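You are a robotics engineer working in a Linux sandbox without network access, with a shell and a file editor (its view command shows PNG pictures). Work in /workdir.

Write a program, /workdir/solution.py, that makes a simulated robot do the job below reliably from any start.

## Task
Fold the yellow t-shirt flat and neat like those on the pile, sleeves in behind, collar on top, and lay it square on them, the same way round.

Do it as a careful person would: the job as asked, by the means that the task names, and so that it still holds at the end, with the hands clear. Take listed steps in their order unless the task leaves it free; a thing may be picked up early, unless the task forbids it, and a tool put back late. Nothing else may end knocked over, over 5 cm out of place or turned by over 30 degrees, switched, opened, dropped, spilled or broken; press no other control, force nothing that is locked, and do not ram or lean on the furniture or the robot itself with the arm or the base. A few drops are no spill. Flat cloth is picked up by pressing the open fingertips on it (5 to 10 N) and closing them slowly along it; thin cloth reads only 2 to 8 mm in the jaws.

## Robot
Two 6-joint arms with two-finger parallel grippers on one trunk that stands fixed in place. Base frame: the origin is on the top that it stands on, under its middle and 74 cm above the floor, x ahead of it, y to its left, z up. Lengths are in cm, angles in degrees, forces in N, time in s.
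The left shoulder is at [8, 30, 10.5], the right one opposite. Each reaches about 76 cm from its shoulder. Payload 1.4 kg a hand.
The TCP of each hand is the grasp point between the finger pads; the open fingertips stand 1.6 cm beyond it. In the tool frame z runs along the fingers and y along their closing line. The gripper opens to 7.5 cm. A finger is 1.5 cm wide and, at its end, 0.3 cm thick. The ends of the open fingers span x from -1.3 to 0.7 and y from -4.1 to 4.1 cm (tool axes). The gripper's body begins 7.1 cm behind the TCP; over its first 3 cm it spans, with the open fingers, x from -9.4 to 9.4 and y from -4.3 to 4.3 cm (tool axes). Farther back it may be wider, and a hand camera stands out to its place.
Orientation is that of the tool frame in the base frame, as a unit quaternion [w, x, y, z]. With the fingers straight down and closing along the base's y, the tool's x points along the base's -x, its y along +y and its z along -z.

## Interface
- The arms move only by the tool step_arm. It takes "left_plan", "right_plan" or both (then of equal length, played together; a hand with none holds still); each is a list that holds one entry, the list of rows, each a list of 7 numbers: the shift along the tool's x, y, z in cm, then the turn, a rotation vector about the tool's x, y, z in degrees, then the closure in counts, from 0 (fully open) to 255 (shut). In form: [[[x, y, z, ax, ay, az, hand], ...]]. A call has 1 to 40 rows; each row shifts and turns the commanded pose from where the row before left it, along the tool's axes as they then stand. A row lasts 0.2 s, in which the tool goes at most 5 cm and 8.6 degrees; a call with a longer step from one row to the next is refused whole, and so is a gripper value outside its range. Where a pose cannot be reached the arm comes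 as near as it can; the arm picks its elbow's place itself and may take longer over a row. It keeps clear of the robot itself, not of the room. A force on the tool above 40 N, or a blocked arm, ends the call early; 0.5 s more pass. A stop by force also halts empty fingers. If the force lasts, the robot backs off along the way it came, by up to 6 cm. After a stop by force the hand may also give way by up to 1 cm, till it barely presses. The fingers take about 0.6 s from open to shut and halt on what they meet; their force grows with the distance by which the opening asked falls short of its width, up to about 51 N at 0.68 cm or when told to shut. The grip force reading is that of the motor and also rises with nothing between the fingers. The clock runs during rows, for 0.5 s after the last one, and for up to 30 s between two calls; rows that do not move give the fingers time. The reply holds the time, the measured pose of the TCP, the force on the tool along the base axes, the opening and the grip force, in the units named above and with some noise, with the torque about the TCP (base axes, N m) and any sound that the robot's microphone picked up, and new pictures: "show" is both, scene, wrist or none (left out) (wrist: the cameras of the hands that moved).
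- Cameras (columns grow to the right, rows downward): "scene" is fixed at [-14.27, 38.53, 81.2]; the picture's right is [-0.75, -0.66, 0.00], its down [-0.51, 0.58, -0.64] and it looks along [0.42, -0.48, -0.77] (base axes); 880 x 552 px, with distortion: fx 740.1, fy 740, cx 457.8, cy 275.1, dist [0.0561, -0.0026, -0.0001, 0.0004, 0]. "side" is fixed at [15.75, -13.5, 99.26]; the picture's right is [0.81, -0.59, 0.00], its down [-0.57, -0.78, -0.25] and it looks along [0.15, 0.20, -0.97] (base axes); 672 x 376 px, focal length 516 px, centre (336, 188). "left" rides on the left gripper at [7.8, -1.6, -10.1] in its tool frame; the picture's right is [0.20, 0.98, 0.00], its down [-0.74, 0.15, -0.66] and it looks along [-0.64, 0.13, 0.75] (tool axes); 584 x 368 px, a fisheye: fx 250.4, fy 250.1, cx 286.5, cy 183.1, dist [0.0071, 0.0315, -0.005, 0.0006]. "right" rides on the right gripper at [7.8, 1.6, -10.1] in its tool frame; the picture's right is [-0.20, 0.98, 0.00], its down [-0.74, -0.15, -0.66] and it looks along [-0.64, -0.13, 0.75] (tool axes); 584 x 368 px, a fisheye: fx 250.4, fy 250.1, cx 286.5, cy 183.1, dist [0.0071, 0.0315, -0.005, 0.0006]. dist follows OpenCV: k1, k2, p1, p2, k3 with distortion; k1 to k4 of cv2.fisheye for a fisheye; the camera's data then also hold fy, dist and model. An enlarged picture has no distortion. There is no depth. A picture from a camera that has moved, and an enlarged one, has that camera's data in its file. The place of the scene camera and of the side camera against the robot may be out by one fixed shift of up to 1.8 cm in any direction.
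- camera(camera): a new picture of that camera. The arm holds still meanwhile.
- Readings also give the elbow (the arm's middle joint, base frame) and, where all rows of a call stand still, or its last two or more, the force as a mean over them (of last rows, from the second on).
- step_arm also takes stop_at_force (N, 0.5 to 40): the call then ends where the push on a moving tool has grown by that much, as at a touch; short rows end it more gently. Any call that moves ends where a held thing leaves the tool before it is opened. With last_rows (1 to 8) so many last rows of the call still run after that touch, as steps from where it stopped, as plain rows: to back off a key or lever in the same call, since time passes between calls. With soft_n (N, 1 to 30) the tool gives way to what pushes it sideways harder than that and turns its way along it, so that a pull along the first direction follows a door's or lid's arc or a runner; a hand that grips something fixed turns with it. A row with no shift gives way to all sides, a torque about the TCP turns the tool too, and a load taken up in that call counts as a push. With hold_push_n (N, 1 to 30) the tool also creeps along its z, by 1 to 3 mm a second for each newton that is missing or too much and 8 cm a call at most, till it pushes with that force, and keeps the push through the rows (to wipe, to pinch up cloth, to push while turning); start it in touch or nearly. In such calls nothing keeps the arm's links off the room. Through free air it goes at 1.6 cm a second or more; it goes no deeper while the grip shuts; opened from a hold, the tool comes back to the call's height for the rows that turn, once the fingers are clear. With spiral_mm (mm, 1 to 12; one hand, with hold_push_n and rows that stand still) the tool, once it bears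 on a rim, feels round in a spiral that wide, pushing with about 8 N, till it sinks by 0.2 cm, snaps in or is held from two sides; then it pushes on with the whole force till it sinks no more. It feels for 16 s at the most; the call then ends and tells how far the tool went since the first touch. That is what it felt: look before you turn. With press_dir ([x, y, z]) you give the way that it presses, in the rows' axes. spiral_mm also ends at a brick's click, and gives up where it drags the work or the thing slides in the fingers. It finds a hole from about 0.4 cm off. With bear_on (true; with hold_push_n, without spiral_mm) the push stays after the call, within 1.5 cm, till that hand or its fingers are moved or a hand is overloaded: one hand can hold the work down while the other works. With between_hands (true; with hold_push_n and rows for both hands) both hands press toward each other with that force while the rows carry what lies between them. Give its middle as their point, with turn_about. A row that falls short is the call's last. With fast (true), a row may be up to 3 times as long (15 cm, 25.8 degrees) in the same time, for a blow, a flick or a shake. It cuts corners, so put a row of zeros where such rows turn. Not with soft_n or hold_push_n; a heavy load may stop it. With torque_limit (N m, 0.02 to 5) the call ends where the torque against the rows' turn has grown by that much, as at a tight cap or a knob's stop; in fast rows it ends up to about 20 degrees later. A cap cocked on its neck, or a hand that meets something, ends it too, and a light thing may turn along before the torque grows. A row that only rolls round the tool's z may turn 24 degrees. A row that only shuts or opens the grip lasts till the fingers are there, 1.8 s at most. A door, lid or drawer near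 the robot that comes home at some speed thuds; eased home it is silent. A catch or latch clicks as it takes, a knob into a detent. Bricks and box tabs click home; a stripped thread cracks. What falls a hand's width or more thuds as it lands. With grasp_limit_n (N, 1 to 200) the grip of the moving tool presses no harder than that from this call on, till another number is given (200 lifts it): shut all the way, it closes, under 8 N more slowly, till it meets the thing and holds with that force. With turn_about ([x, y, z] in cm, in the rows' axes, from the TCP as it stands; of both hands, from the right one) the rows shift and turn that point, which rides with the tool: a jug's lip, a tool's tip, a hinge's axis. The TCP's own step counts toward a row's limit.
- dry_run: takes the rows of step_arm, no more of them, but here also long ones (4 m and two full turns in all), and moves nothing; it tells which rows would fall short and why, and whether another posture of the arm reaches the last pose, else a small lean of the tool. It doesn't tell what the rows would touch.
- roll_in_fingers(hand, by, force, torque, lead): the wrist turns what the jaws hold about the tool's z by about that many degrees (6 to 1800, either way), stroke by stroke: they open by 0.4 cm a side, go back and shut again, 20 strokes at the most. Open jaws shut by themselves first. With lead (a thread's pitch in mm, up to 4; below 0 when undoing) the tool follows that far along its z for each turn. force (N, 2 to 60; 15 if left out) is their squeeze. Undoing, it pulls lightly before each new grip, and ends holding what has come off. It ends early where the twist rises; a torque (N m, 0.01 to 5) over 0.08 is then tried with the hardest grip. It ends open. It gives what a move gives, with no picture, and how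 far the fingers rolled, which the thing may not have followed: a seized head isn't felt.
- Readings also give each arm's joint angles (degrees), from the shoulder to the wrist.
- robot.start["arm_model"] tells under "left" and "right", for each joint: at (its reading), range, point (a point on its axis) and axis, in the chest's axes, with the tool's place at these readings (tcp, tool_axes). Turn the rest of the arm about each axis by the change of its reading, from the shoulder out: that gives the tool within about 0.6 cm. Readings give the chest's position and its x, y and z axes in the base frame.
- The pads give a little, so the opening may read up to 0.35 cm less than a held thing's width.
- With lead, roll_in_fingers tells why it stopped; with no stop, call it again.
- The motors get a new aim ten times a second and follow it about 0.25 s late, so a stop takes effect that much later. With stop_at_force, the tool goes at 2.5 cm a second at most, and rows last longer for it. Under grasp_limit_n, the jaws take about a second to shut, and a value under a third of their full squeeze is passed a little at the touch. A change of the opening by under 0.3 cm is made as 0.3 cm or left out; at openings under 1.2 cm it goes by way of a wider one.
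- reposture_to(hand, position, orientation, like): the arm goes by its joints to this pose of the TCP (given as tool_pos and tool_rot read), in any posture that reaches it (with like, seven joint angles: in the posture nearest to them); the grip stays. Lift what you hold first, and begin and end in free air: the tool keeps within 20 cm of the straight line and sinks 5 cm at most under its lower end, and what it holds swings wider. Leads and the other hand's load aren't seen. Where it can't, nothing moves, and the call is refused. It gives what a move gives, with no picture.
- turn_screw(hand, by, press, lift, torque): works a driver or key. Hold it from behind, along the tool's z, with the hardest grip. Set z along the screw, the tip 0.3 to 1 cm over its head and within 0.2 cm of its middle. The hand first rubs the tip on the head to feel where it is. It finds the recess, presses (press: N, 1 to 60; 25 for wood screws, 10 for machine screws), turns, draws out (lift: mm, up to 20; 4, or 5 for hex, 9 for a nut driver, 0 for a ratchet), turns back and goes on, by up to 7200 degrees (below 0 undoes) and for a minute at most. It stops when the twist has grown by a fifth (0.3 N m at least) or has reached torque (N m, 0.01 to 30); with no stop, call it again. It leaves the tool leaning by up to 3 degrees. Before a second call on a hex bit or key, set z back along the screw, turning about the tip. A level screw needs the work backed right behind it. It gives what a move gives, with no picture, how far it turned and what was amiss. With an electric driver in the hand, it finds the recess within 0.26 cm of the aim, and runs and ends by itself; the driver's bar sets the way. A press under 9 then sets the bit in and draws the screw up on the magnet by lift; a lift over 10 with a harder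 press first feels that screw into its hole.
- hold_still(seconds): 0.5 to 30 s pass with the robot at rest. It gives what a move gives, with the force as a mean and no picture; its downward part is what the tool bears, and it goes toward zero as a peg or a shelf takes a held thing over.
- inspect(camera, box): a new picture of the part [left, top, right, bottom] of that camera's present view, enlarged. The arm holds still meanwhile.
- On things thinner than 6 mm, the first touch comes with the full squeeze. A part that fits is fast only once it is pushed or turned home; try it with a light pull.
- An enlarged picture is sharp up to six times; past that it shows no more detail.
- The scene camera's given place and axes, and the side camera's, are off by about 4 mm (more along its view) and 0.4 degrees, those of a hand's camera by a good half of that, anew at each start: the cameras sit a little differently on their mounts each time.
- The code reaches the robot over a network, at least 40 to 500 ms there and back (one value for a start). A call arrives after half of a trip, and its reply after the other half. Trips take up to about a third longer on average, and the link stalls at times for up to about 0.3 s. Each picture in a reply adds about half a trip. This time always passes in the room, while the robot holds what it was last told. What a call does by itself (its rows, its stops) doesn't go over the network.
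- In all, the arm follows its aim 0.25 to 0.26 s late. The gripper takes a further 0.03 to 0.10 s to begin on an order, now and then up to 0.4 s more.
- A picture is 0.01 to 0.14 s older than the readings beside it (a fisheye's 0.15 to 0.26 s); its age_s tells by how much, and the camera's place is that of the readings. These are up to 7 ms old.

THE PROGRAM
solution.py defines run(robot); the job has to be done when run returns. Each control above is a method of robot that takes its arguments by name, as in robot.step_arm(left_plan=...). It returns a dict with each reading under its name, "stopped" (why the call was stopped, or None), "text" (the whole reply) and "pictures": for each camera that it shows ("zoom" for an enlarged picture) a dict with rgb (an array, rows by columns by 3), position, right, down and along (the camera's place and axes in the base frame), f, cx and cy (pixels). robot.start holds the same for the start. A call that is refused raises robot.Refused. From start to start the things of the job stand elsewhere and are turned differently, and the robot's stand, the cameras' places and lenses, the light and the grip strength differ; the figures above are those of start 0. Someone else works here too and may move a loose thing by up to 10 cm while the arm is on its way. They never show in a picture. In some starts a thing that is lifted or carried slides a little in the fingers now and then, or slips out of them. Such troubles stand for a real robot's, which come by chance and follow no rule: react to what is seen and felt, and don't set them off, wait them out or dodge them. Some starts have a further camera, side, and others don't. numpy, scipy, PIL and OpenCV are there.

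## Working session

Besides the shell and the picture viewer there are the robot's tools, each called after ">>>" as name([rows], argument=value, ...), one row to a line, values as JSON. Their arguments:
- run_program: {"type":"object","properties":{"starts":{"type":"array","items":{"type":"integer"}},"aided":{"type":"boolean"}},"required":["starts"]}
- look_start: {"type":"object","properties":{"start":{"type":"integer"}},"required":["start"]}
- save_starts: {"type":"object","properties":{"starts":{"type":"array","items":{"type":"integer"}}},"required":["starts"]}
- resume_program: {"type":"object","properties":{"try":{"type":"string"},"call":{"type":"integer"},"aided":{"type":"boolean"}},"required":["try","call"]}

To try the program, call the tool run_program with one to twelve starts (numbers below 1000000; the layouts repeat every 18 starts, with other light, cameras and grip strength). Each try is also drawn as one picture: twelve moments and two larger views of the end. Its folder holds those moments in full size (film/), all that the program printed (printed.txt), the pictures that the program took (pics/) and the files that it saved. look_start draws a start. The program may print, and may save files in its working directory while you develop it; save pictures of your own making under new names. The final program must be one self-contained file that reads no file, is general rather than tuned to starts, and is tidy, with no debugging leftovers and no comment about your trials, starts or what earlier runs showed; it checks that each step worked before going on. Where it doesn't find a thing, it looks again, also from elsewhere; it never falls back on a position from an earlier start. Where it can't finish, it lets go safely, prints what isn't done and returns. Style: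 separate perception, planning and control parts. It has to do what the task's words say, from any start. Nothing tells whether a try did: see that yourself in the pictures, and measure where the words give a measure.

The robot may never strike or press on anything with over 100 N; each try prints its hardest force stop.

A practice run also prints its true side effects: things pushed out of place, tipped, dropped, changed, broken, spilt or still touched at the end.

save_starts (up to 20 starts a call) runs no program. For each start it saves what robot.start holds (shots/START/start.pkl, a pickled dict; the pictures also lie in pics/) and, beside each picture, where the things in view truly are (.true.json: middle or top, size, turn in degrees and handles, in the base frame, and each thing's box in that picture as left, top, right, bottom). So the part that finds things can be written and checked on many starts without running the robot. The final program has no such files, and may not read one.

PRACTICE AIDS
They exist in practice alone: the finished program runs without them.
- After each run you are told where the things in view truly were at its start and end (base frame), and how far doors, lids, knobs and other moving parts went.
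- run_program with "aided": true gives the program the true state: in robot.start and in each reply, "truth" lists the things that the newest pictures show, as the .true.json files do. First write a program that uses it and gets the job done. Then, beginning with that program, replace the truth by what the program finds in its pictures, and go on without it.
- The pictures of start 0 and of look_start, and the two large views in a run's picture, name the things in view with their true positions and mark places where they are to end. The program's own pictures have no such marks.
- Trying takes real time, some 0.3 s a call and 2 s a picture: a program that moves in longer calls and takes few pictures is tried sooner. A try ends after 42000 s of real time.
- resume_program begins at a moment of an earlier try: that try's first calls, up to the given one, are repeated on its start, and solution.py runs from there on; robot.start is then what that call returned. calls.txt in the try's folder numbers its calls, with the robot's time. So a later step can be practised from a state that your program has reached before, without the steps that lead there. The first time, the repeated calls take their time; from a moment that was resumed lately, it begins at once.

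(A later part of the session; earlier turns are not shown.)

```bash
cd /workdir && wc -l src/*.py && cat src/d_control.py
```

```text
   254 src/a_model.py
   437 src/b_percept.py
   708 src/c_plan.py
   620 src/d_control.py
    76 src/dev.py
  2095 total

# ======================================================================================
# Control
# ======================================================================================

ROW_SECONDS = 0.2
BOTH_LAYERS = 0.265  # The least opening of a hand that has pinched up front and back of the shirt.


class Interrupted(Exception):
    """A motion ended early or a grip failed; the step has to be planned anew."""


class FellShort(Interrupted):
    """An arm could not follow its rows all the way."""


class Unfinished(Exception):
    """The job cannot be finished."""


class Arms:
    """Turns legs into rows for step_arm and keeps track of what was commanded."""

    def __init__(self, robot):
        self.robot, self.reading = robot, robot.start
        chest = np.array(robot.start["chest position"])
        self.chains = {hand: Chain(hand, robot.start["arm_model"][hand], chest) for hand in HANDS}
        self.sent, self.aim, self.astray, self.reach = {}, {}, set(), np.inf
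        for hand in HANDS:
            self._adopt(hand)

    def rot(self, hand):
        return matrix_of(self.reading[hand + "_tool_rot"])

    def tip(self, hand):
        return self.reading[hand + "_tool_pos"] + self.rot(hand) @ TIP_IN_TOOL

    def width(self, hand):
        return self.reading[hand + "_width"]

    def holds(self, hand):
        return self.aim[hand].gap == 0 and 0.08 < self.width(hand) < 3.5

    def balls(self):
        return np.concatenate([np.c_[chain.balls(self.tip(hand), self.rot(hand)), chain.radii]
                               for hand, chain in self.chains.items()])

    def _adopt(self, hand):
        """Takes the measured pose as the commanded one, much as the robot does after a stop."""
        self.sent[hand] = np.array(self.reading[hand + "_tool_pos"]), self.rot(hand)
        self.aim[hand] = aim_at(self.chains[hand], self.tip(hand), self.rot(hand), self.width(hand) if self.width(hand) > 2.5 else 0.0)

    def realign(self, hand):
        """In free air: makes the robot's command for a hand that was stopped the same again as the one kept here."""
        pos, rot = self.sent[hand]
        try:
            self.reading = self.robot.reposture_to(hand=hand, position=pos.tolist(), like=list(self.reading[hand + "_joint angles"]),
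                                                   orientation=np.roll(Rotation.from_matrix(rot).as_quat(), 1).tolist())
            self.astray.discard(hand)
            log("NOTE realigned", hand, self.tip(hand) - self.aim[hand].pos)  # dev
        except self.robot.Refused:
            self._adopt(hand)

    def _between(self, hand, leg, shares):
        return between(self.chains[hand], self.aim[hand].vector(), leg.aims.get(hand, self.aim[hand]).vector(), shares, leg.swing)

    def _row(self, hand, aim, rot):
        pos, before = self.sent[hand]
        spin = Rotation.from_matrix(before.T @ rot).as_rotvec(degrees=True)
        spin *= min(1.0, 25.0 / max(length(spin), 1e-9))
        rot = before @ Rotation.from_rotvec(spin, degrees=True).as_matrix()
        self.sent[hand] = aim[:3] - rot @ TIP_IN_TOOL, rot
        shift = before.T @ (self.sent[hand][0] - pos)
        return [round(float(v), 4) for v in (*shift, *spin)] + [int(np.clip(round(255 * (1 - aim[6] / FULL_GAP)), 0, 255))]

    def _rows(self, leg, hands):
        probe = np.linspace(0, 1, 17)
        rows_needed = np.full(len(probe) - 1, leg.seconds / ROW_SECONDS / (len(probe) - 1))
        for hand in hands:
            aims = self._between(hand, leg, probe)
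            rots = Rotation.from_matrix(orient(self.chains[hand], aims)[0])
            spin = np.degrees((rots[:-1].inv() * rots[1:]).magnitude()) / 20
            travel = length(np.diff(aims[:, :3], axis=0)) / (leg.speed * ROW_SECONDS)
            rows_needed = np.maximum(rows_needed, np.maximum(spin, travel))
        total = np.r_[0, np.cumsum(rows_needed)]
        shares = np.interp(np.linspace(0, total[-1], int(np.ceil(total[-1] - 1e-6)) + 1)[1:], total, probe)
        rows = {}
        for hand in hands:
            chain, aims = self.chains[hand], self._between(hand, leg, shares)
            rots = orient(chain, aims)[0]
            foremost = np.nan_to_num(chain.balls(aims[:, :3], rots)[..., 0] + chain.radii).max(1)
            if foremost.max() > self.reach + 0.5: log("NOTE held back", foremost.max() - self.reach - 0.5)  # dev
            aims[:, 0] -= np.maximum(foremost - self.reach - 0.5, 0)
            rows[hand] = [self._row(hand, aim, rot) for aim, rot in zip(aims, rots)]
            self.aim[hand] = leg.aims.get(hand, self.aim[hand])
        return rows

    def move(self, *legs):
        hands = [hand for hand in HANDS if any(hand in leg.aims for leg in legs)]
        parts = [self._rows(leg, hands) for leg in legs]
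        rows = {hand: [row for part in parts for row in part[hand]] for hand in hands}
        for first in range(0, len(rows[hands[0]]), 40):
            plans = {hand + "_plan": [rows[hand][first:first + 40]] for hand in hands}
            steps = np.array(list(plans.values()))
            fast = bool(length(steps[..., :3]).max() > 4.95 or length(steps[..., 3:6]).max() > 8.5)
            t0, s0 = time.time(), self.reading["time"]  # dev
            try:
                self.reading = self.robot.step_arm(fast=fast, **plans)
            except self.robot.Refused as refusal:
                self.reading = {**self.reading, "stopped": f"refused: {refusal}"}
            log(f"t={self.reading['time']} rows {steps.shape[2]} sim {self.reading['time']-s0:.1f} real {time.time()-t0:.0f}", self.reading["stopped"] or "", *[l for l in self.reading["text"].split("\n") if not l.startswith(("left_", "right_", "chest", "time")) and "joints allow" not in l])  # dev
            for h in hands: log("   ", h, "aim", self.aim[h].vector(), "err", self.tip(h) - self.aim[h].pos, "w", self.width(h), "F", self.reading[h + "_wrist_force"])  # dev
            log_truth(self.reading)  # dev
            stop = self.reading["stopped"]
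            if stop or "out of reach" in self.reading["text"]:
                self.astray.update(hands)
                for hand in hands:
                    self._adopt(hand)
                raise Interrupted(stop) if stop and "near the robot's body" not in stop else FellShort("a pose was out of reach")


class Eyes:
    """Takes pictures. Plan views come from the fixed cameras, the steepest first."""

    def __init__(self, robot, arms):
        self.robot, self.arms = robot, arms
        views = {name: View(picture) for name, picture in robot.start["pictures"].items() if name not in HANDS}
        self.shifts = {name: camera_shift(views[name]) for name in sorted(views, key=lambda name: views[name].axes[2, 2])}
        self.on_hands = {hand: self.view(hand).moved(arms.tip(hand), arms.rot(hand).T, 0.0) for hand in HANDS}

    def view(self, camera):
        reply = self.robot.camera(camera=camera)
        log_truth(reply); log_picture(camera, reply)  # dev
        view = View(reply["pictures"][camera], self.shifts.get(camera, 0.0))
        if camera in HANDS:
            view.block(self.arms.tip(camera) + (SHUT_FINGERS - TIP_IN_TOOL) @ self.arms.rot(camera).T)
        return view

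    def plan(self, z):
        return PlanView([self.view(camera) for camera in self.shifts], self.arms.balls(), z)


class Moves:
    """The motions that the job is made of."""

    def __init__(self, arms, eyes, postures):
        self.arms, self.eyes, self.postures = arms, eyes, postures
        self.released, self.thin_grips = [], 0

    def _releasing(self, hands, drift=(0.0, 0.0)):
        """Legs that open the hands and raise them, drifting off the cloth and, if they are close together, apart."""
        line = (self.arms.aim["left"].pos - self.arms.aim["right"].pos)[:2]
        apart = 0.6 * unit(line) * (length(line) < 22)

        def shifted(times, up):
            return {hand: aim.to(aim.pos + times * at_height(drift + SIDE[hand] * apart, 0.6) + up * UP, gap=max(aim.gap, 3.5))
                    for hand, aim in self.arms.aim.items() if hand in hands}

        return [Leg(shifted(1, 0), seconds=0.4), Leg(shifted(2, 1)), Leg(self.postures.near(shifted(2, 6)), 30)]

    def travel(self, aims, before=(), after=()):
        """Takes the empty hands through free air to the aims, with other legs before and after; tries again where they fall short."""
        for _ in range(3):
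            starts = dict(self.arms.aim)
            for leg in before:
                starts.update(leg.aims)
            try:
                return self.arms.move(*before, *self.postures.route(starts, aims), *after)
            except FellShort:
                before = self._releasing(aims)
        raise Interrupted("a hand does not get where it should")

    def rest(self, hands=HANDS, before=(), place=(31.0, 42.0, 14.0)):
        """Takes the hands aside, out of the cameras' way."""
        aims = {hand: Aim(np.array(place) * [1, SIDE[hand], 1], SIDE[hand] * -10.0, gap=4.5) for hand in hands}
        if before or any(length(self.arms.aim[hand].vector() - aims[hand].vector()) > 0 for hand in hands):
            self.travel(aims, before)
        for hand in hands:
            if hand in self.arms.astray or length(self.arms.tip(hand) - aims[hand].pos) > 2.2:
                self.arms.realign(hand)

    def look_from(self, aims):
        (hand,) = aims
        self.travel(aims, after=[Leg(aims, seconds=0.4)])
        return self.eyes.view(hand)

    def _check_grip(self, hands):
        if not all(self.arms.holds(hand) for hand in hands):
            raise Interrupted("a hand holds no cloth")

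    def _track(self, frame, outline, part, shift):
        """The shirt's frame as it lies now, judged by a part of its rim that should have moved by about this shift."""
        plan = self.eyes.plan(outline.z)
        if on_grid(grown(plan.seen, -1.5), outline.rim[part] + shift).sum() * RIM_STEP < 25:
            log("NOTE blind")  # dev
            return Frame(frame.origin + shift, frame.angle)
        now = find_shirt(plan, self.postures.site.table)
        found = now and follow(frame, outline, part, now, shift)
        keep(plan, now, text="track " + (f"{found.origin - frame.origin} {found.angle - frame.angle:.1f} for {shift}" if found else "lost"))  # dev
        if not found:
            raise Interrupted("the shirt has been moved")
        return found

    def _approach(self, aims, clear):
        """Brings the open hands just above the aims."""
        high = {hand: aim.raised(clear) for hand, aim in aims.items()}
        self.travel(self.postures.splayed(high)[1] if len(high) == 2 else high,
                    after=[Leg({hand: aim.raised(2.5) for hand, aim in aims.items()}, 25)])

    def _pinch(self, aims, clear=7.0):
        """Presses the open fingertips on the cloth, closes them along it and lifts it a little."""
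        self._approach(aims, clear)
        down = {hand: self.postures.pressing(hand, aim) for hand, aim in aims.items()}
        shut = {hand: aim.to(gap=0.0) for hand, aim in down.items()}
        try:
            self.arms.move(Leg(down, seconds=0.8), Leg(down), Leg(shut), Leg(shut),
                           Leg({hand: aim.raised(3.0, gap=0.0) for hand, aim in aims.items()}, seconds=0.4))
        except Interrupted as stop:
            for hand in aims:
                if hand in str(stop) and "force" in str(stop):
                    self.postures.ease[hand] = min(self.postures.ease[hand] + 0.4, 0.8)
            raise
        self._check_grip(aims)

    def _let_go(self, hands, drift=(0.0, 0.0)):
        self.released = [self.arms.aim[hand].pos[:2] for hand in hands]
        self.rest(hands, self._releasing(hands, drift))

    def drag_out(self, aims):
        """Lets the shirt hang from one hand and lays it down at full length."""
        self._pinch(aims, 12.0)
        (hand,) = aims
        side, chain, site = SIDE[hand], self.arms.chains[hand], self.postures.site

        def at(y, z):
            place = np.array([site.centre[0] - 3, y, z])
            return {hand: Aim(place, chain.bearing(place))}

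        start, end = np.clip([-side * 19, side * 23], site.lane[0] + 2, site.lane[1] - 2)
        self.arms.move(Leg(at(0.5 * aims[hand].pos[1], 35)), Leg(at(start, 57)), Leg(at(start, 50)), Leg(at(start, 57)),
                       Leg(at(end - side * 8, 18), 35), Leg(at(end, 3), 35))
        self._check_grip(aims)
        self._let_go(aims)

    def _stretch(self, aims, taut):
        """Takes the shirt in both hands, lifts it and, unless it lay taut between them, moves them apart until it pulls.

        Returns a function that gives the aims of the hands, so far apart, at any x and z."""
        self._pinch(aims)
        if taut and min(map(self.arms.width, HANDS)) < BOTH_LAYERS:
            self.thin_grips += 1
            raise Interrupted("a hand holds only one layer")
        line = aims["left"].pos - aims["right"].pos
        turn = wrapped(90 - angle_of(line))
        yaws = {hand: aim.yaw + turn for hand, aim in aims.items()}
        swing = at_height(turned(line[:2], 0.2 * turn) - line[:2], 0.0) / 2
        lifted = {hand: aim.to(aim.pos + 12 * UP + SIDE[hand] * (swing - unit(line)), gap=0.0) for hand, aim in aims.items()}
        span, spare = length(line) - 2, -3.0 if taut else 3.0
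        legs = [Leg(self.postures.near(lifted)), Leg(self.postures.abreast(span, spare, yaws, 33, 41))]
        while True:
            span += 5
            self.arms.move(*legs, Leg(self.postures.abreast(span, spare, yaws, 33, 41)))
            self._check_grip(HANDS)
            reached, legs = self.arms.tip("left")[1] - self.arms.tip("right")[1], []
            if span - reached > 3 or span > 54:
                return partial(self.postures.abreast, reached - 0.3 * (span - reached), spare, yaws)
            if taut:
                return partial(self.postures.abreast, span, spare, yaws)

    def spread(self, aims, taut=False):
        """Shakes the shirt out between both hands and draws it over the table's edge toward the robot."""
        hands_at, site = self._stretch(aims, taut), self.postures.site
        out = min(site.front + 7.5, site.reach - 2.5)
        path = 2 * [(33, 33, 45), (33, 42, 45)] + [(out, 38, 35), (out, 31, 25), (out - 22, 15, 30), (19, 4, 25), (15, 1.5, 15)]
        self.arms.move(*(Leg(hands_at(x, z), speed) for x, z, speed in path))
        self._check_grip(HANDS)
        self._let_go(HANDS, (-0.8, 0.0))

    def flip(self, flip, outline, frame):
        """Takes an edge of the shirt in both hands and lays it over."""
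        self._pinch(flip.aims)
        *arc, opened, beyond = flip.course(self.postures, self._track(frame, outline, flip.still, flip.drag()))[1]
        self.arms.move(*(Leg(stop, 13) for stop in arc))
        self._check_grip(HANDS)
        self.rest(before=[Leg(opened, 10, 0.4), Leg(beyond, 10), Leg(self.postures.near({hand: aim.raised(7.0) for hand, aim in beyond.items()}), 30)])
< truncated lines 294-358 >
...e


class Job:
    """The steps of the job. Each looks first, acts only if the shirt lies as it should, and returns the next step."""

    MOST_STEPS = 140
    MOST_WEAR = 15  # Spreading shifts the shirt's front and back against each other, until it hangs from one hand again.

    def __init__(self, robot):
        self.arms = Arms(robot)
        self.eyes = Eyes(robot, self.arms)
        self.edges = find_table(self.eyes.plan(0.0))
        self.postures = Postures(self.arms.chains, Site(self.edges))
        self.moves = Moves(self.arms, self.eyes, self.postures)
        self.rng = np.random.default_rng(0)
        self.pile = self.lookout = self.correction = self.direction = self.packet = self.turnover = None
        self.trim = np.zeros(3)  # Shift and turn, in the pile's frame, against the errors of earlier lays.
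        self.steps_left = self.MOST_STEPS
        self.repeats = self.misses = self.stalls = self.wear = self.restarts = self.fetches = 0

    def work(self):
        step = self.survey
        step = first_step(self) or step  # dev
        while step:
            if self.steps_left == 0:
                raise Unfinished("the shirt did not come to lie neatly on the pile")
            self.steps_left -= 1
            log("STEP", step.__name__, self.arms.reading["time"]); check_cap(self, step)  # dev
            try:
                following, self.misses = step(), 0
            except Interrupted:
                log("TROUBLE", sys.exc_info()[1])  # dev
                self.moves.put_down()
                following, self.misses = step, self.misses + 1
            step, self.repeats = following, self.repeats + 1 if following == step else 0

    def _note_pile(self, frame):
        self.pile = Slab(frame.origin, frame.angle)
        self.postures.site = Site(self.edges, self.pile)
        self.arms.reach = self.postures.site.reach

    def _sight_pile(self, guess):
        """Looks for the pile with the hands' cameras, first at a rough placing of it, till one has it in full view."""
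        sweep = [Frame(self.arms.chains[hand].foot + 17 * heading(SIDE[hand] * bearing), SIDE[hand] * bearing)
                 for bearing in (55, 15, 100, -30) for hand in HANDS]
        tries = 0
        while guess or sweep:
            guess = guess or sweep.pop(0)
            self.lookout = self.postures.lookout(self.eyes.on_hands, Slab(guess.origin, guess.angle))
            view = self.moves.look_from(self.lookout)
            plan = PlanView([view], [], PILE_RIM_HEIGHT)
            found = find_pile(plan)
            if found: keep_pile(plan, found)  # dev
            if found and found.fit.mean() > 0.4 and on_grid(plan.seen, found.place(FOLDED.points)).mean() > 0.95 - 0.1 * tries:
                return view, found
            guess, tries = (found, tries + 1) if tries < 3 else (None, 0)
        raise Unfinished("the pile was not found")

    def _locate_pile(self, guess):
        """Notes where the pile lies for the fingers, and how the view of it from the lookout has to be corrected."""
        view, found = self._sight_pile(guess)
        self._note_pile(found)
        for _ in range(2):
            guess = self.pile
            plan = PlanView([self.moves.look_from(self.postures.close_look(guess, PILE_RIM_HEIGHT))], [], PILE_RIM_HEIGHT)
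            self._note_pile(relocate(guess, pile_outline(plan)) or guess)
            keep_pile(plan, self.pile)  # dev
            if length(self.pile.middle() - guess.middle()) < 2:
                break
        self.correction = camera_error(view, self.pile)
        log("NOTE correction", self.correction)  # dev
        self.moves.rest()

    def _find_shirt(self, z):
        """The shirt's outline. Where the fixed cameras show too little of it, the hands' cameras look too."""
        site, plan = self.postures.site, self.eyes.plan(z)
        outline = find_shirt(plan, site.table)
        places = [self.pile.middle(), site.centre, site.centre + [-5, 35], site.centre - [5, 35]]
        while places and (outline is None or outline.sure.mean() < 0.6):
            if outline:
                places.sort(key=lambda place: length(outline.rim[~outline.sure] - place).mean())
            plan.add(self.moves.look_from(self.postures.lookout(self.eyes.on_hands, self.pile.moved(places.pop(0), 90.0))), [])
            self.moves.rest()
            outline = find_shirt(plan, site.table)
        if outline is None or outline.sure.sum() < 20:
            raise Unfinished("the yellow shirt was not found on the table")
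        self.plan = plan  # dev
        return outline

    def _sight_packet(self, guess):
        """The packet, located in the same way as the pile, if it lies near this guess; else None."""
        for _ in range(2):
            plan = PlanView([self.moves.look_from(self.postures.close_look(guess, PACKET_RIM_HEIGHT))], [], PACKET_RIM_HEIGHT)
            found = relocate(guess, find_shirt(plan, guess.outside(GRID) < 10))
            keep(plan, find_shirt(plan, guess.outside(GRID) < 10), slab=found, text="close", also=guess, box=around(np.clip(guess.middle(), (-1, -66), (46, 66)))); local_truth()  # dev
            if found is None or length(found.middle() - guess.middle()) < 3:
                break
            guess = found
        return found

    def _passes(self, flaw):
        """Whether to go on with work of this flaw. The demand eases with each new beginning, and ends when no other is possible."""
        log("NOTE flaw", round(float(flaw), 2))  # dev
        return flaw <= (1 + 0.15 * self.restarts if self.steps_left > 14 else 3)

    def _begin_anew(self):
        self.restarts, self.wear = self.restarts + 1, np.inf
        self.moves.rest()
        return self.open_up

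    def _drag_out(self, aims):
        self.moves.drag_out(aims)
        self.stalls = self.wear = 0

    def _shove(self, stages, staying=None):
        """Slides the shirt on the table by the hands' aims before and after, if there are any. Tells whether that was done."""
        if not stages or self.repeats > 5:
            return False
        self.moves.shove(*({hand: self.postures.pressing(hand, aim) for hand, aim in aims.items()} for aims in stages))
        self.direction += np.mean([end.yaw - stages[0][hand].yaw for hand, end in stages[1].items()])
        if staying not in stages[0]:
            self.moves.rest(list(stages[0]))
        return True

    def survey(self):
        """Finds the table's edges and the pile."""
        self.moves.rest()
        self.edges = find_table(self.eyes.plan(0.0))
        self._locate_pile(find_pile(self.eyes.plan(PILE_RIM_HEIGHT))
                          or find_pile(PlanView([self.eyes.view(hand) for hand in HANDS], [], PILE_RIM_HEIGHT)))
        log("site", self.postures.site.front, self.postures.site.lane, self.pile)  # dev
        return self.open_up

    def open_up(self):
        """One move toward a shirt that lies open. The last one lays it face down, with its near side folded onto its back."""
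        outline = self._find_shirt(0.4)
        site, match, depth = self.postures.site, recognise(outline), min(3.0 + self.misses, 5.0)
        note = f" {match and round(match.score)} A{area_of(outline.mask):.0f} P{area_of(outline.printed):.0f} w{self.wear} t{self.arms.reading['time']:.0f}"  # dev
        line = open_fold_line(outline, match, site) if match and self.misses < 3 and self.wear < self.MOST_WEAR + 4 else None
        inset = min(1.9 + 0.5 * max(self.misses, self.moves.thin_grips), 2.9)
        aims = line is not None and self.postures.share(line_grasps(line, inset))
        if aims:
            keep(self.plan, outline, match, line_grasps(line, inset), "fold" + note)  # dev
            across = (aims["left"].pos - aims["right"].pos)[:2]
            flap_ahead = (line[0] - match.place(OPEN.middle)) @ turned(across, -90) > 0
            self.moves.spread(aims, taut=True)
            self.direction, self.stalls, self.wear = 90.0 * np.sign(across @ heading(match.angle)), 0, self.wear + 2
            return self.fold_far_side if flap_ahead and print_area(outline, match) > 2.5 else self.open_up
        self.stalls, choices = self.stalls + 1 if match else 0, []
        if self.wear >= self.MOST_WEAR:
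            self.moves.released = []
        if match:
            pick = sleeve_grasps if self.wear >= self.MOST_WEAR else side_grasps if self.stalls % 3 else shoulder_grasps
            choices = pick(outline, match, site, depth)
        tag = pick.__name__[:-7] if choices else "corner"  # dev
        choices += corner_grasps(outline, site, self.moves.released, depth, self.rng)
        possible = list(itertools.islice(filter(None, map(self.postures.share, choices)), max(self.misses, 1)))
        aims = possible[-1] if possible else plan_fetch(self.postures, outline, self.pile)
        if not aims:
            raise Unfinished("the yellow shirt lies out of reach")
        keep(self.plan, outline, match, [Grasp(a.pos[:2], a.yaw + 90, a.gap) for a in aims.values()], tag + note)  # dev
        if len(aims) == 2:
            self.moves.spread(aims)
            self.wear += 3 if match else 1
        else:
            self._drag_out(aims)
        return self.open_up

    def fold_far_side(self):
        """Folds the far side and sleeve onto the shirt's back, which leaves a strip."""
        outline = self._find_shirt(0.4)
        match = recognise(outline)
        keep(self.plan, outline, match, text="first")  # dev
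        if not match or abs(wrapped(match.angle - self.direction)) > 30 or print_area(outline, match) > 2.5:
            return self.open_up
        if not self._passes(near_side_flaw(outline, match, self.postures.site)):
            return self.open_up
        goal = place_for_side_flip(match, self.postures.site)
        log("NOTE tip", match.place(np.array(SLEEVE_TIP) * [1, far_side(match)]), match.angle, goal)  # dev
        if goal:
            return self.fold_far_side if self._shove(plan_slide(self.postures, match, goal, 6.0)) else self.open_up
        flip = self.misses < 3 and self._passes(far_side_flaw(match)) and plan_side_flip(self.postures, outline, match)
        if not flip:
            return self.open_up
        self.moves.flip(flip, outline, match)
        return self.fold_hem

    def fold_hem(self):
        """Folds the strip's hem onto its shoulders, which leaves a packet."""
        outline = self._find_shirt(1.0)
        strip = fit_slab(outline, self.direction)
        keep(self.plan, outline, slab=strip, text="strip")  # dev
        if self.misses > 3 or not self._passes(strip.flaw(SHIRT_LENGTH, self.postures.site.fold_shift())):
            return self._begin_anew()
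        flip = plan_hem_flip(self.postures, outline, strip)
        if flip:
            self.moves.flip(flip, outline, strip)
            return self.check_packet
        goal = place_for_hem_flip(self.postures, outline, strip)
        return self.fold_hem if self._shove(goal and plan_slide(self.postures, strip, goal, 4.0)) else self._begin_anew()

    def check_packet(self):
        """Checks the packet's shape, and looks at the pile again, since it may have been moved."""
        self.moves.rest()
        outline = self._find_shirt(PACKET_RIM_HEIGHT)
        self.packet = fit_slab(outline, self.direction)
        keep(self.plan, outline, slab=self.packet, text="packet")  # dev
        if self.pile.outside(self.packet.middle()) < 0:
            return self.check_pile
        if not self._passes(self.packet.flaw(PACKET_LENGTH, self.postures.site.fold_shift())) or print_area(outline, self.packet) > 20:
            return self._begin_anew()
        self._locate_pile(self.pile)
        self.turnover = plan_turnover(self.postures, self.trim[0], self.trim[2])
        if self.turnover is None:
            raise Unfinished("the shirt is folded, but there is no room beside the pile to turn it onto it")
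        log("NOTE turnover", (self.turnover.roll, self.turnover.slant, self.turnover.skew, self.turnover.offset))  # dev
        return self.carry

    def carry(self):
        """Slides the packet beside the pile, turns it face up and lays it on the pile."""
        packet = self.packet if self.repeats == 0 else self.misses < 3 and self._sight_packet(self.packet)
        if not packet:
            return self.check_packet
        berth, self.packet, self.direction = self.turnover.berth(packet), packet, packet.angle
        log("NOTE berth", berth.local(packet.middle()) - [packet.length / 2, 0], wrapped(packet.angle - berth.angle))  # dev
        if self.repeats and berth.distance(packet) < 1.4 + 0.3 * self.repeats:
            self._note_pile(self.moves.turn_over(self.turnover, packet, self.trim[1]))
            return self.check_pile
        self.packet, stages = plan_carry(self.postures, packet, berth)
        return self.carry if self._shove(stages, self.turnover.hand) else self._begin_anew()

    def check_pile(self):
        """Smooths the shirt on the pile, checks that it lies neat and square, and takes it off again if not. None ends the job."""
        view = self.moves.look_from(self.lookout).corrected(self.correction)
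        plan = PlanView([view], [], PILE_HEIGHT + PACKET_RIM_HEIGHT)
        outline = find_shirt(plan, self.pile.outside(GRID) < 16, folded=True)
        if outline is None:
            return self._begin_anew()
        self._note_pile(moved_pile(PlanView([view], [], PILE_RIM_HEIGHT), self.pile) or self.pile)
        laid = fit_slab(outline, self.pile.angle)
        creases = find_creases(plan, outline, laid)
        flaw = laid_flaw(plan, outline, creases, laid, self.pile)
        keep_laid(plan, outline, laid, self.pile); log("NOTE edges", self.pile.edge_errors(outline.rim), "creases", area_of(creases), "flaw", round(flaw, 2)); peek(self.moves, *self.lookout, "laid")  # dev
        strokes = self.pile.distance(laid) < 5 and plan_strokes(self.postures, laid, creases, self.repeats)
        if strokes:
            self.moves.stroke(strokes)
            return self.check_pile
        if flaw <= min(1 + 0.1 * self.fetches, 1.2):
            return None
        aims = self.steps_left > 45 and plan_fetch(self.postures, outline, self.pile)
        if not aims:
            raise Unfinished("the shirt lies on the pile, but not neat and square")
        if self.misses == 0:
            error = np.r_[self.pile.local(laid.middle()) - FOLDED.middle, wrapped(laid.angle - self.pile.angle)]
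            self.trim, self.fetches = np.clip(self.trim - 0.5 * error, (-2, -2, -6), (2, 2, 6)), self.fetches + 1
        check_cap(self, self.open_up, 0)  # dev
        self._drag_out(aims)
        return self.open_up


def run(robot):
    cv2.setNumThreads(1)
    log_truth(robot.start)  # dev
    job = Job(robot)
    try:
        job.work()
    except Unfinished as reason:
        print(f"Not done: {reason}.")
        job.moves.put_down()
```

```bash
cd /workdir && cat tmp/q12.py && cat src/dev.py && cat build.py
```

```text
exec(open('devlib.py').read())
import ast,re
R=[]
for d in sorted(glob.glob('runs/04[01367]_*')+glob.glob('runs/05[3789]_*')+glob.glob('runs/06*')):
    if not os.path.exists(d+'/log.txt'): continue
    L=open(d+'/log.txt').read().split('\n'); cur=None; n=0
    for i,l in enumerate(L):
        m=re.match(r'\s+truth pile (\[.*\]) (\S+)',l)
        if m: pile=Slab(np.zeros(2),0).moved(np.array(eval(m[1])[:2]),float(m[2])-90)
        if l.startswith('NOTE turnover'): T=eval(l[14:].replace('np.float64',''))
        m=re.match(r'== s\d+ pile \[(.*?)\] (\S+)',l)
        if m: perr=np.array(m[1].split(),float); aerr=float(m[2])
        if 'ON PILE' in l and ' close ' in L[i-1]: TP=ast.literal_eval(l[l.index('{'):])
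        if l.startswith('NOTE packet'):
            p=eval(l[12:].replace('np.float64','')); pk=Slab(np.array(p[:2]),*p[2:5]); n+=1
            cur=dict(d=d[5:],n=n,T=T,perr=perr,aerr=aerr,pk=pk,pile0=pile,kerr=pile.local(pk.middle())-pile.local(np.array(TP['centre'])),h=[])
        if cur is None: continue
        if l.startswith('NOTE z0'): cur['z0']=float(l.split()[2])
        m=re.match(r'== h (\d+) (before|stands|down|shut) tip \[(.*)\] (\S+)',l)
        if m: tip=np.array(m[3].split(),float); cur[m[2]]=np.r_[cur['pile0'].local(tip),tip[2],float(m[4])]; cur['h'].append((m[2],int(m[1]),int([x for x in L[:i] if 'picture' in x][-1].split()[1])))
        if l.startswith('NOTE slide'): cur['slide']=float(l.split()[2])
        m=re.match(r'== s\d+ laid \[(.*?)\] (\S+)',l)
        if m: cur['seen']=np.array(m[1].split(),float); cur['ang']=float(m[2])
        if 'ON PILE' in l and ' laid ' in L[i-1]:
            t=ast.literal_eval(l[l.index('{'):]); c=np.array(t['centre'])
            cur['c']=pile.local(c)-FOLDED.middle; cur['c0']=cur['pile0'].local(c)-FOLDED.middle; cur['pile']=pile
            if 'down' in cur and 'shut' in cur: R.append(cur)
            cur=None
if __name__=='__main__' and len(sys.argv)>1:
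  for r in R: print(r['d'],r['n'],r['T'][1:],'w%.2f %.2f'%(r['shut'][3],r['down'][3]),'z%.1f'%r['shut'][2],'z0 %.1f'%r['z0'],'W%.1f'%r['pk'].width,'perr',r['perr'],'kerr',r['kerr'],'tip %.1f'%r['down'][1],'sl %.1f/%.1f'%(r.get('slide',0),r['c0'][1]-r['c'][1]),'c',r['c'],'seen',r['seen'],'a',r['ang'],'aerr',r['aerr'])

import time, os, sys
_log = None
def log(*a):
    global _log
    _log = _log or open("log.txt", "w")
    np.set_printoptions(precision=1, suppress=True, linewidth=200)
    print(*a, file=_log, flush=True)
TRUTH = {}
PILE = {}
CAP, REDO = 900, True
_p = [0]
def log_picture(camera, reply):
    _p[0] += 1
    log(f"      picture {_p[0]} {camera} t={reply.get('time')}")
def true_pile():
    a = PILE["yaw"] - 90
    return Slab(np.array(PILE["centre"][:2]) - FOLDED_LENGTH / 2 * heading(a), a)
def around(p, r=18):
    c = np.rint(p); return (c[0] - r, c[0] + r, c[1] - r, c[1] + r)
def keep_pile(plan, m):
    text = f"pile {m.score:.0f} {m.fit.mean():.2f}" if hasattr(m, "fit") else "pile"
    if PILE: t = true_pile(); text += f" {t.local(m.place(FOLDED.middle)) - FOLDED.middle} {wrapped(m.angle - t.angle):.1f}"
    keep(plan, None, m if hasattr(m, "fit") else None, also=None if hasattr(m, "fit") else m, text=text, box=around(np.clip(m.place(FOLDED.middle), (-1, -66), (46, 66))))
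def keep_laid(plan, outline, slab, ref):
    keep(plan, outline, slab=slab, text=f"laid {ref.local(slab.middle()) - [ref.length / 2, 0]} {wrapped(slab.angle - ref.angle):.0f} P{print_area(outline, slab):.0f}", box=around(ref.middle(), 20), k=4, also=ref)
    local_truth()
def check_cap(job, step, cap=None):
    if step == job.open_up and job.arms.reading["time"] > (CAP if cap is None or REDO else cap): raise Unfinished("cap")
def local_truth():
    if PILE:
        t = true_pile(); log("   ON PILE", t.local(np.array(TRUTH["own_corners"] + [TRUTH["neck"]])).round(1).tolist(), {k: v for k, v in TRUTH.items() if k not in ("name", "own_corners", "neck", "box")})
def log_truth(r):
    for t in r.get("truth", []):
        if "teal" in t["name"] and (t["centre"], t["yaw"]) != (PILE.get("centre"), PILE.get("yaw")):
            PILE.update(t); log("      truth pile", t["centre"], t["yaw"])
    t = [t for t in r.get("truth", []) if t["name"].startswith("yellow")]
    if t and t[0].get("own_corners") != TRUTH.get("own_corners"):
        TRUTH.update(t[0])
        log("      truth", t[0].get("own_corners"), "neck", t[0].get("neck"), "open", t[0].get("lies_open"), "top", t[0].get("top_z"))
def sketch(plan, outline=None, match=None, grasps=(), text="", box=(2, 54, -36, 36), k=2, truth=None, slab=None, also=None):
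    i0, i1 = [int((v - GRID_ORIGIN[0]) / CELL) for v in box[:2]]; j0, j1 = [int((v - GRID_ORIGIN[1]) / CELL) for v in box[2:]]
    im = cv2.resize(plan.rgb[i0:i1 + 1, j0:j1 + 1][::-1, ::-1, ::-1].copy(), None, fx=k, fy=k, interpolation=cv2.INTER_CUBIC)
    px = lambda p: (int(round((box[3] - p[1]) / CELL * k + k / 2)), int(round((box[1] - p[0]) / CELL * k + k / 2)))
    if outline is not None:
        for p, s in zip(outline.rim[::2], outline.sure[::2]): cv2.circle(im, px(p), 0, (255, 255, 255) if s else (0, 0, 255), -1)
    if match is not None:
        for p, f in zip(match.place((OPEN if len(match.fit) == len(OPEN.points) else FOLDED).points), match.fit): cv2.circle(im, px(p), 2 if f > .5 else 1, (0, 255, 0) if f > .5 else (255, 0, 255), -1)
    if slab is not None:
        cv2.polylines(im, [np.array([px(p) for p in slab.place(np.array([[0, -.5], [1, -.5], [1, .5], [0, .5]]) * [slab.length, slab.width])])], True, (255, 0, 255), 1)
        text += f" {slab.length:.1f}x{slab.width:.1f} tp{slab.taper:.1f} sk{slab.skew:.1f} ov{slab.overhang:.1f} f{slab.fill:.2f} c{slab.collar:.1f}"
        log("   slab", slab.origin, round(float(slab.angle), 1), text)
    if also is not None:
        cv2.polylines(im, [np.array([px(p) for p in also.place(np.array([[0, -.5], [1, -.5], [1, .5], [0, .5]]) * [also.length, also.width])])], True, (0, 255, 0), 1)
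    for g in grasps:
        d = heading(g.closing) * g.gap / 2
        cv2.line(im, px(g.point - d), px(g.point + d), (0, 0, 255), 2)
    truth = truth or TRUTH
    if truth.get("own_corners"):
        for n, p in zip("hhssn", truth["own_corners"] + [truth["neck"]]): cv2.putText(im, n, (px(p)[0] - 4, px(p)[1] + 4), 0, .5, (0, 0, 0), 1)
    cv2.putText(im, text, (4, im.shape[0] - 8), 0, .55, (0, 0, 0), 3); cv2.putText(im, text, (4, im.shape[0] - 8), 0, .55, (255, 255, 255), 1)
    return im
_n = [0]
def keep(plan, outline=None, match=None, grasps=(), text="", **k):
    _n[0] += 1
    cv2.imwrite(f"s{_n[0]:02d}.jpg", sketch(plan, outline, match, grasps, text, **k))
    np.savez_compressed(f"s{_n[0]:02d}.npz", rgb=plan.rgb, seen=plan.seen, truth=np.array(TRUTH["own_corners"] + [TRUTH["neck"]] if TRUTH.get("own_corners") else []))
    log(f"== s{_n[0]:02d}", text, [(g.point, round(float(g.closing)), g.gap) for g in grasps])
def first_step(job): return None
def start_number():
    try: return int(os.getcwd().split("start")[-1].split("_")[0])
    except ValueError: return 0
_s = [0]
def peek(moves, hand, tag):
    im = moves.eyes.view(hand).rgb[..., ::-1].copy(); cv2.putText(im, tag, (6, 360), 0, .7, (0, 0, 255), 2)
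    _s[0] += 1; cv2.imwrite(f"h{_s[0]:02d}.jpg", im); log("== h", _s[0], tag, "tip", moves.arms.tip(hand), moves.arms.width(hand))
import glob,sys
src=''.join(open(f).read()+'\n' for f in sorted(glob.glob('/workdir/src/[a-d]_*.py')))
if 'final' in sys.argv:
    src=''.join(l for l in src.splitlines(True) if not l.rstrip().endswith('# dev')).rstrip()+'\n'
else:
    src+=open('/workdir/src/dev.py').read()
    for a in sys.argv[1:]: src+=open(a).read()
open('/workdir/solution.py','w').write(src)
```

```bash
cd /workdir && sed -n 288,362p src/d_control.py
```

```text
    def shove(self, starts, ends):
        """Slides the shirt along by pressing the open fingertips of one or both hands on it."""
        self._approach({hand: aim.raised(3.5) for hand, aim in starts.items()}, 7.0)
        turn = max(abs(end.yaw - starts[hand].yaw) for hand, end in ends.items())
        self.arms.move(Leg(starts, seconds=1.0))
        goals = {hand: self.arms.tip(hand) + end.pos - starts[hand].pos for hand, end in ends.items()}
        self.arms.move(Leg(ends, 12, max(turn / 50, 0.6)))
        ends = {hand: end.to(end.pos + at_height(np.clip(goals[hand] - self.arms.tip(hand), -3, 3), 0.0)) for hand, end in ends.items()}
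        self.arms.move(Leg(ends, 6, 0.4), *(Leg({hand: end.to(goals[hand] + up * UP) for hand, end in ends.items()}, 20) for up in (1.0, 7.0)))

    def _feel_for_table(self, hand, aim):
        """Lowers the hand by little steps, and returns how far above this aim it meets the table."""
        for up in np.arange(1.4, -2.0, -0.6):
            self.arms.move(Leg({hand: aim.raised(up)}, 2.5))
            if self.arms.tip(hand)[2] - self.arms.aim[hand].pos[2] > 1.3:
                break
        return self.arms.tip(hand)[2] - aim.pos[2]

    def turn_over(self, turnover, packet, aside):
        """Takes the packet by all the layers of its outer side and turns it over onto the pile. Returns where that now stands."""
        hand, (outside, inside, shut) = turnover.hand, turnover.scoop(packet)
        self.travel({hand: outside.raised(8.0)}, after=[Leg({hand: outside.raised(3.0)}, 12)])
        log("NOTE packet", [*packet.origin, packet.angle, packet.length, packet.width, turnover.way]); peek(self, hand, "before")  # dev
        up = self._feel_for_table(hand, outside) + 0.2
        log("NOTE z0", up)  # dev
        self.arms.move(Leg({hand: outside.raised(up)}, 4), Leg({hand: inside.raised(up)}, 6), Leg({hand: inside.raised(up)}),
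                       Leg({hand: shut}, seconds=0.8), Leg({hand: shut}))
        self._check_grip([hand])
        peek(self, hand, "shut")  # dev
        arc = partial(turnover.arc, packet, up=max(up - 0.2, 0))
        for aims in arc(aside)[1:3]:
            self.arms.move(*(Leg({hand: aim}, 11) for aim in aims))
            self._check_grip([hand])
            peek(self, hand, "stands" if aims[-1].pos[2] > 9 else "down")  # dev
        pile = self.postures.site.pile
        slide = turnover.way * pile_slide(PlanView([self.eyes.view(hand)], [], PILE_RIM_HEIGHT), pile, turnover.way)
        log("NOTE slide", slide)  # dev
        *_, lay, leave = arc(aside + slide)
        self.arms.move(Leg({hand: lay[-1].raised(0.3 * abs(slide))}, 6), *(Leg({hand: aim}, 11, 0.6) for aim in leave))
        self.released = []
        return Frame(pile.place([0, slide]), pile.angle)

    def stroke(self, stops):
        self.travel(stops[0], after=[Leg(stop, 14) for stop in stops[1:]])

    def put_down(self):
        """After a mishap: lays whatever hangs in the hands in the middle of the table, and clears them."""
        released = self.released
        for _ in range(3):
            try:
                held = [hand for hand in HANDS if self.arms.holds(hand) and self.arms.tip(hand)[2] > 7]
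                idle = [hand for hand in HANDS if hand not in held]
                if idle:
                    self._let_go(idle)
                    self.released = released
                if held:
                    centre = self.postures.site.centre
                    aims = {hand: Aim(at_height(centre + [-2, SIDE[hand] * 14], 4.0), SIDE[hand] * -20.0) for hand in held}
                    high = {hand: aim.to(at_height(aim.pos, max(self.arms.tip(hand)[2], 25.0))) for hand, aim in aims.items()}
                    self.arms.move(*self.postures.route(self.arms.aim, high), Leg(aims, 30))
                    self._let_go(held)
                return
            except Interrupted:
                continue


class Job:
    """The steps of the job. Each looks first, acts only if the shirt lies as it should, and returns the next step."""

    MOST_STEPS = 140
    MOST_WEAR = 15  # Spreading shifts the shirt's front and back against each other, until it hangs from one hand again.

    def __init__(self, robot):
        self.arms = Arms(robot)
        self.eyes = Eyes(robot, self.arms)
```

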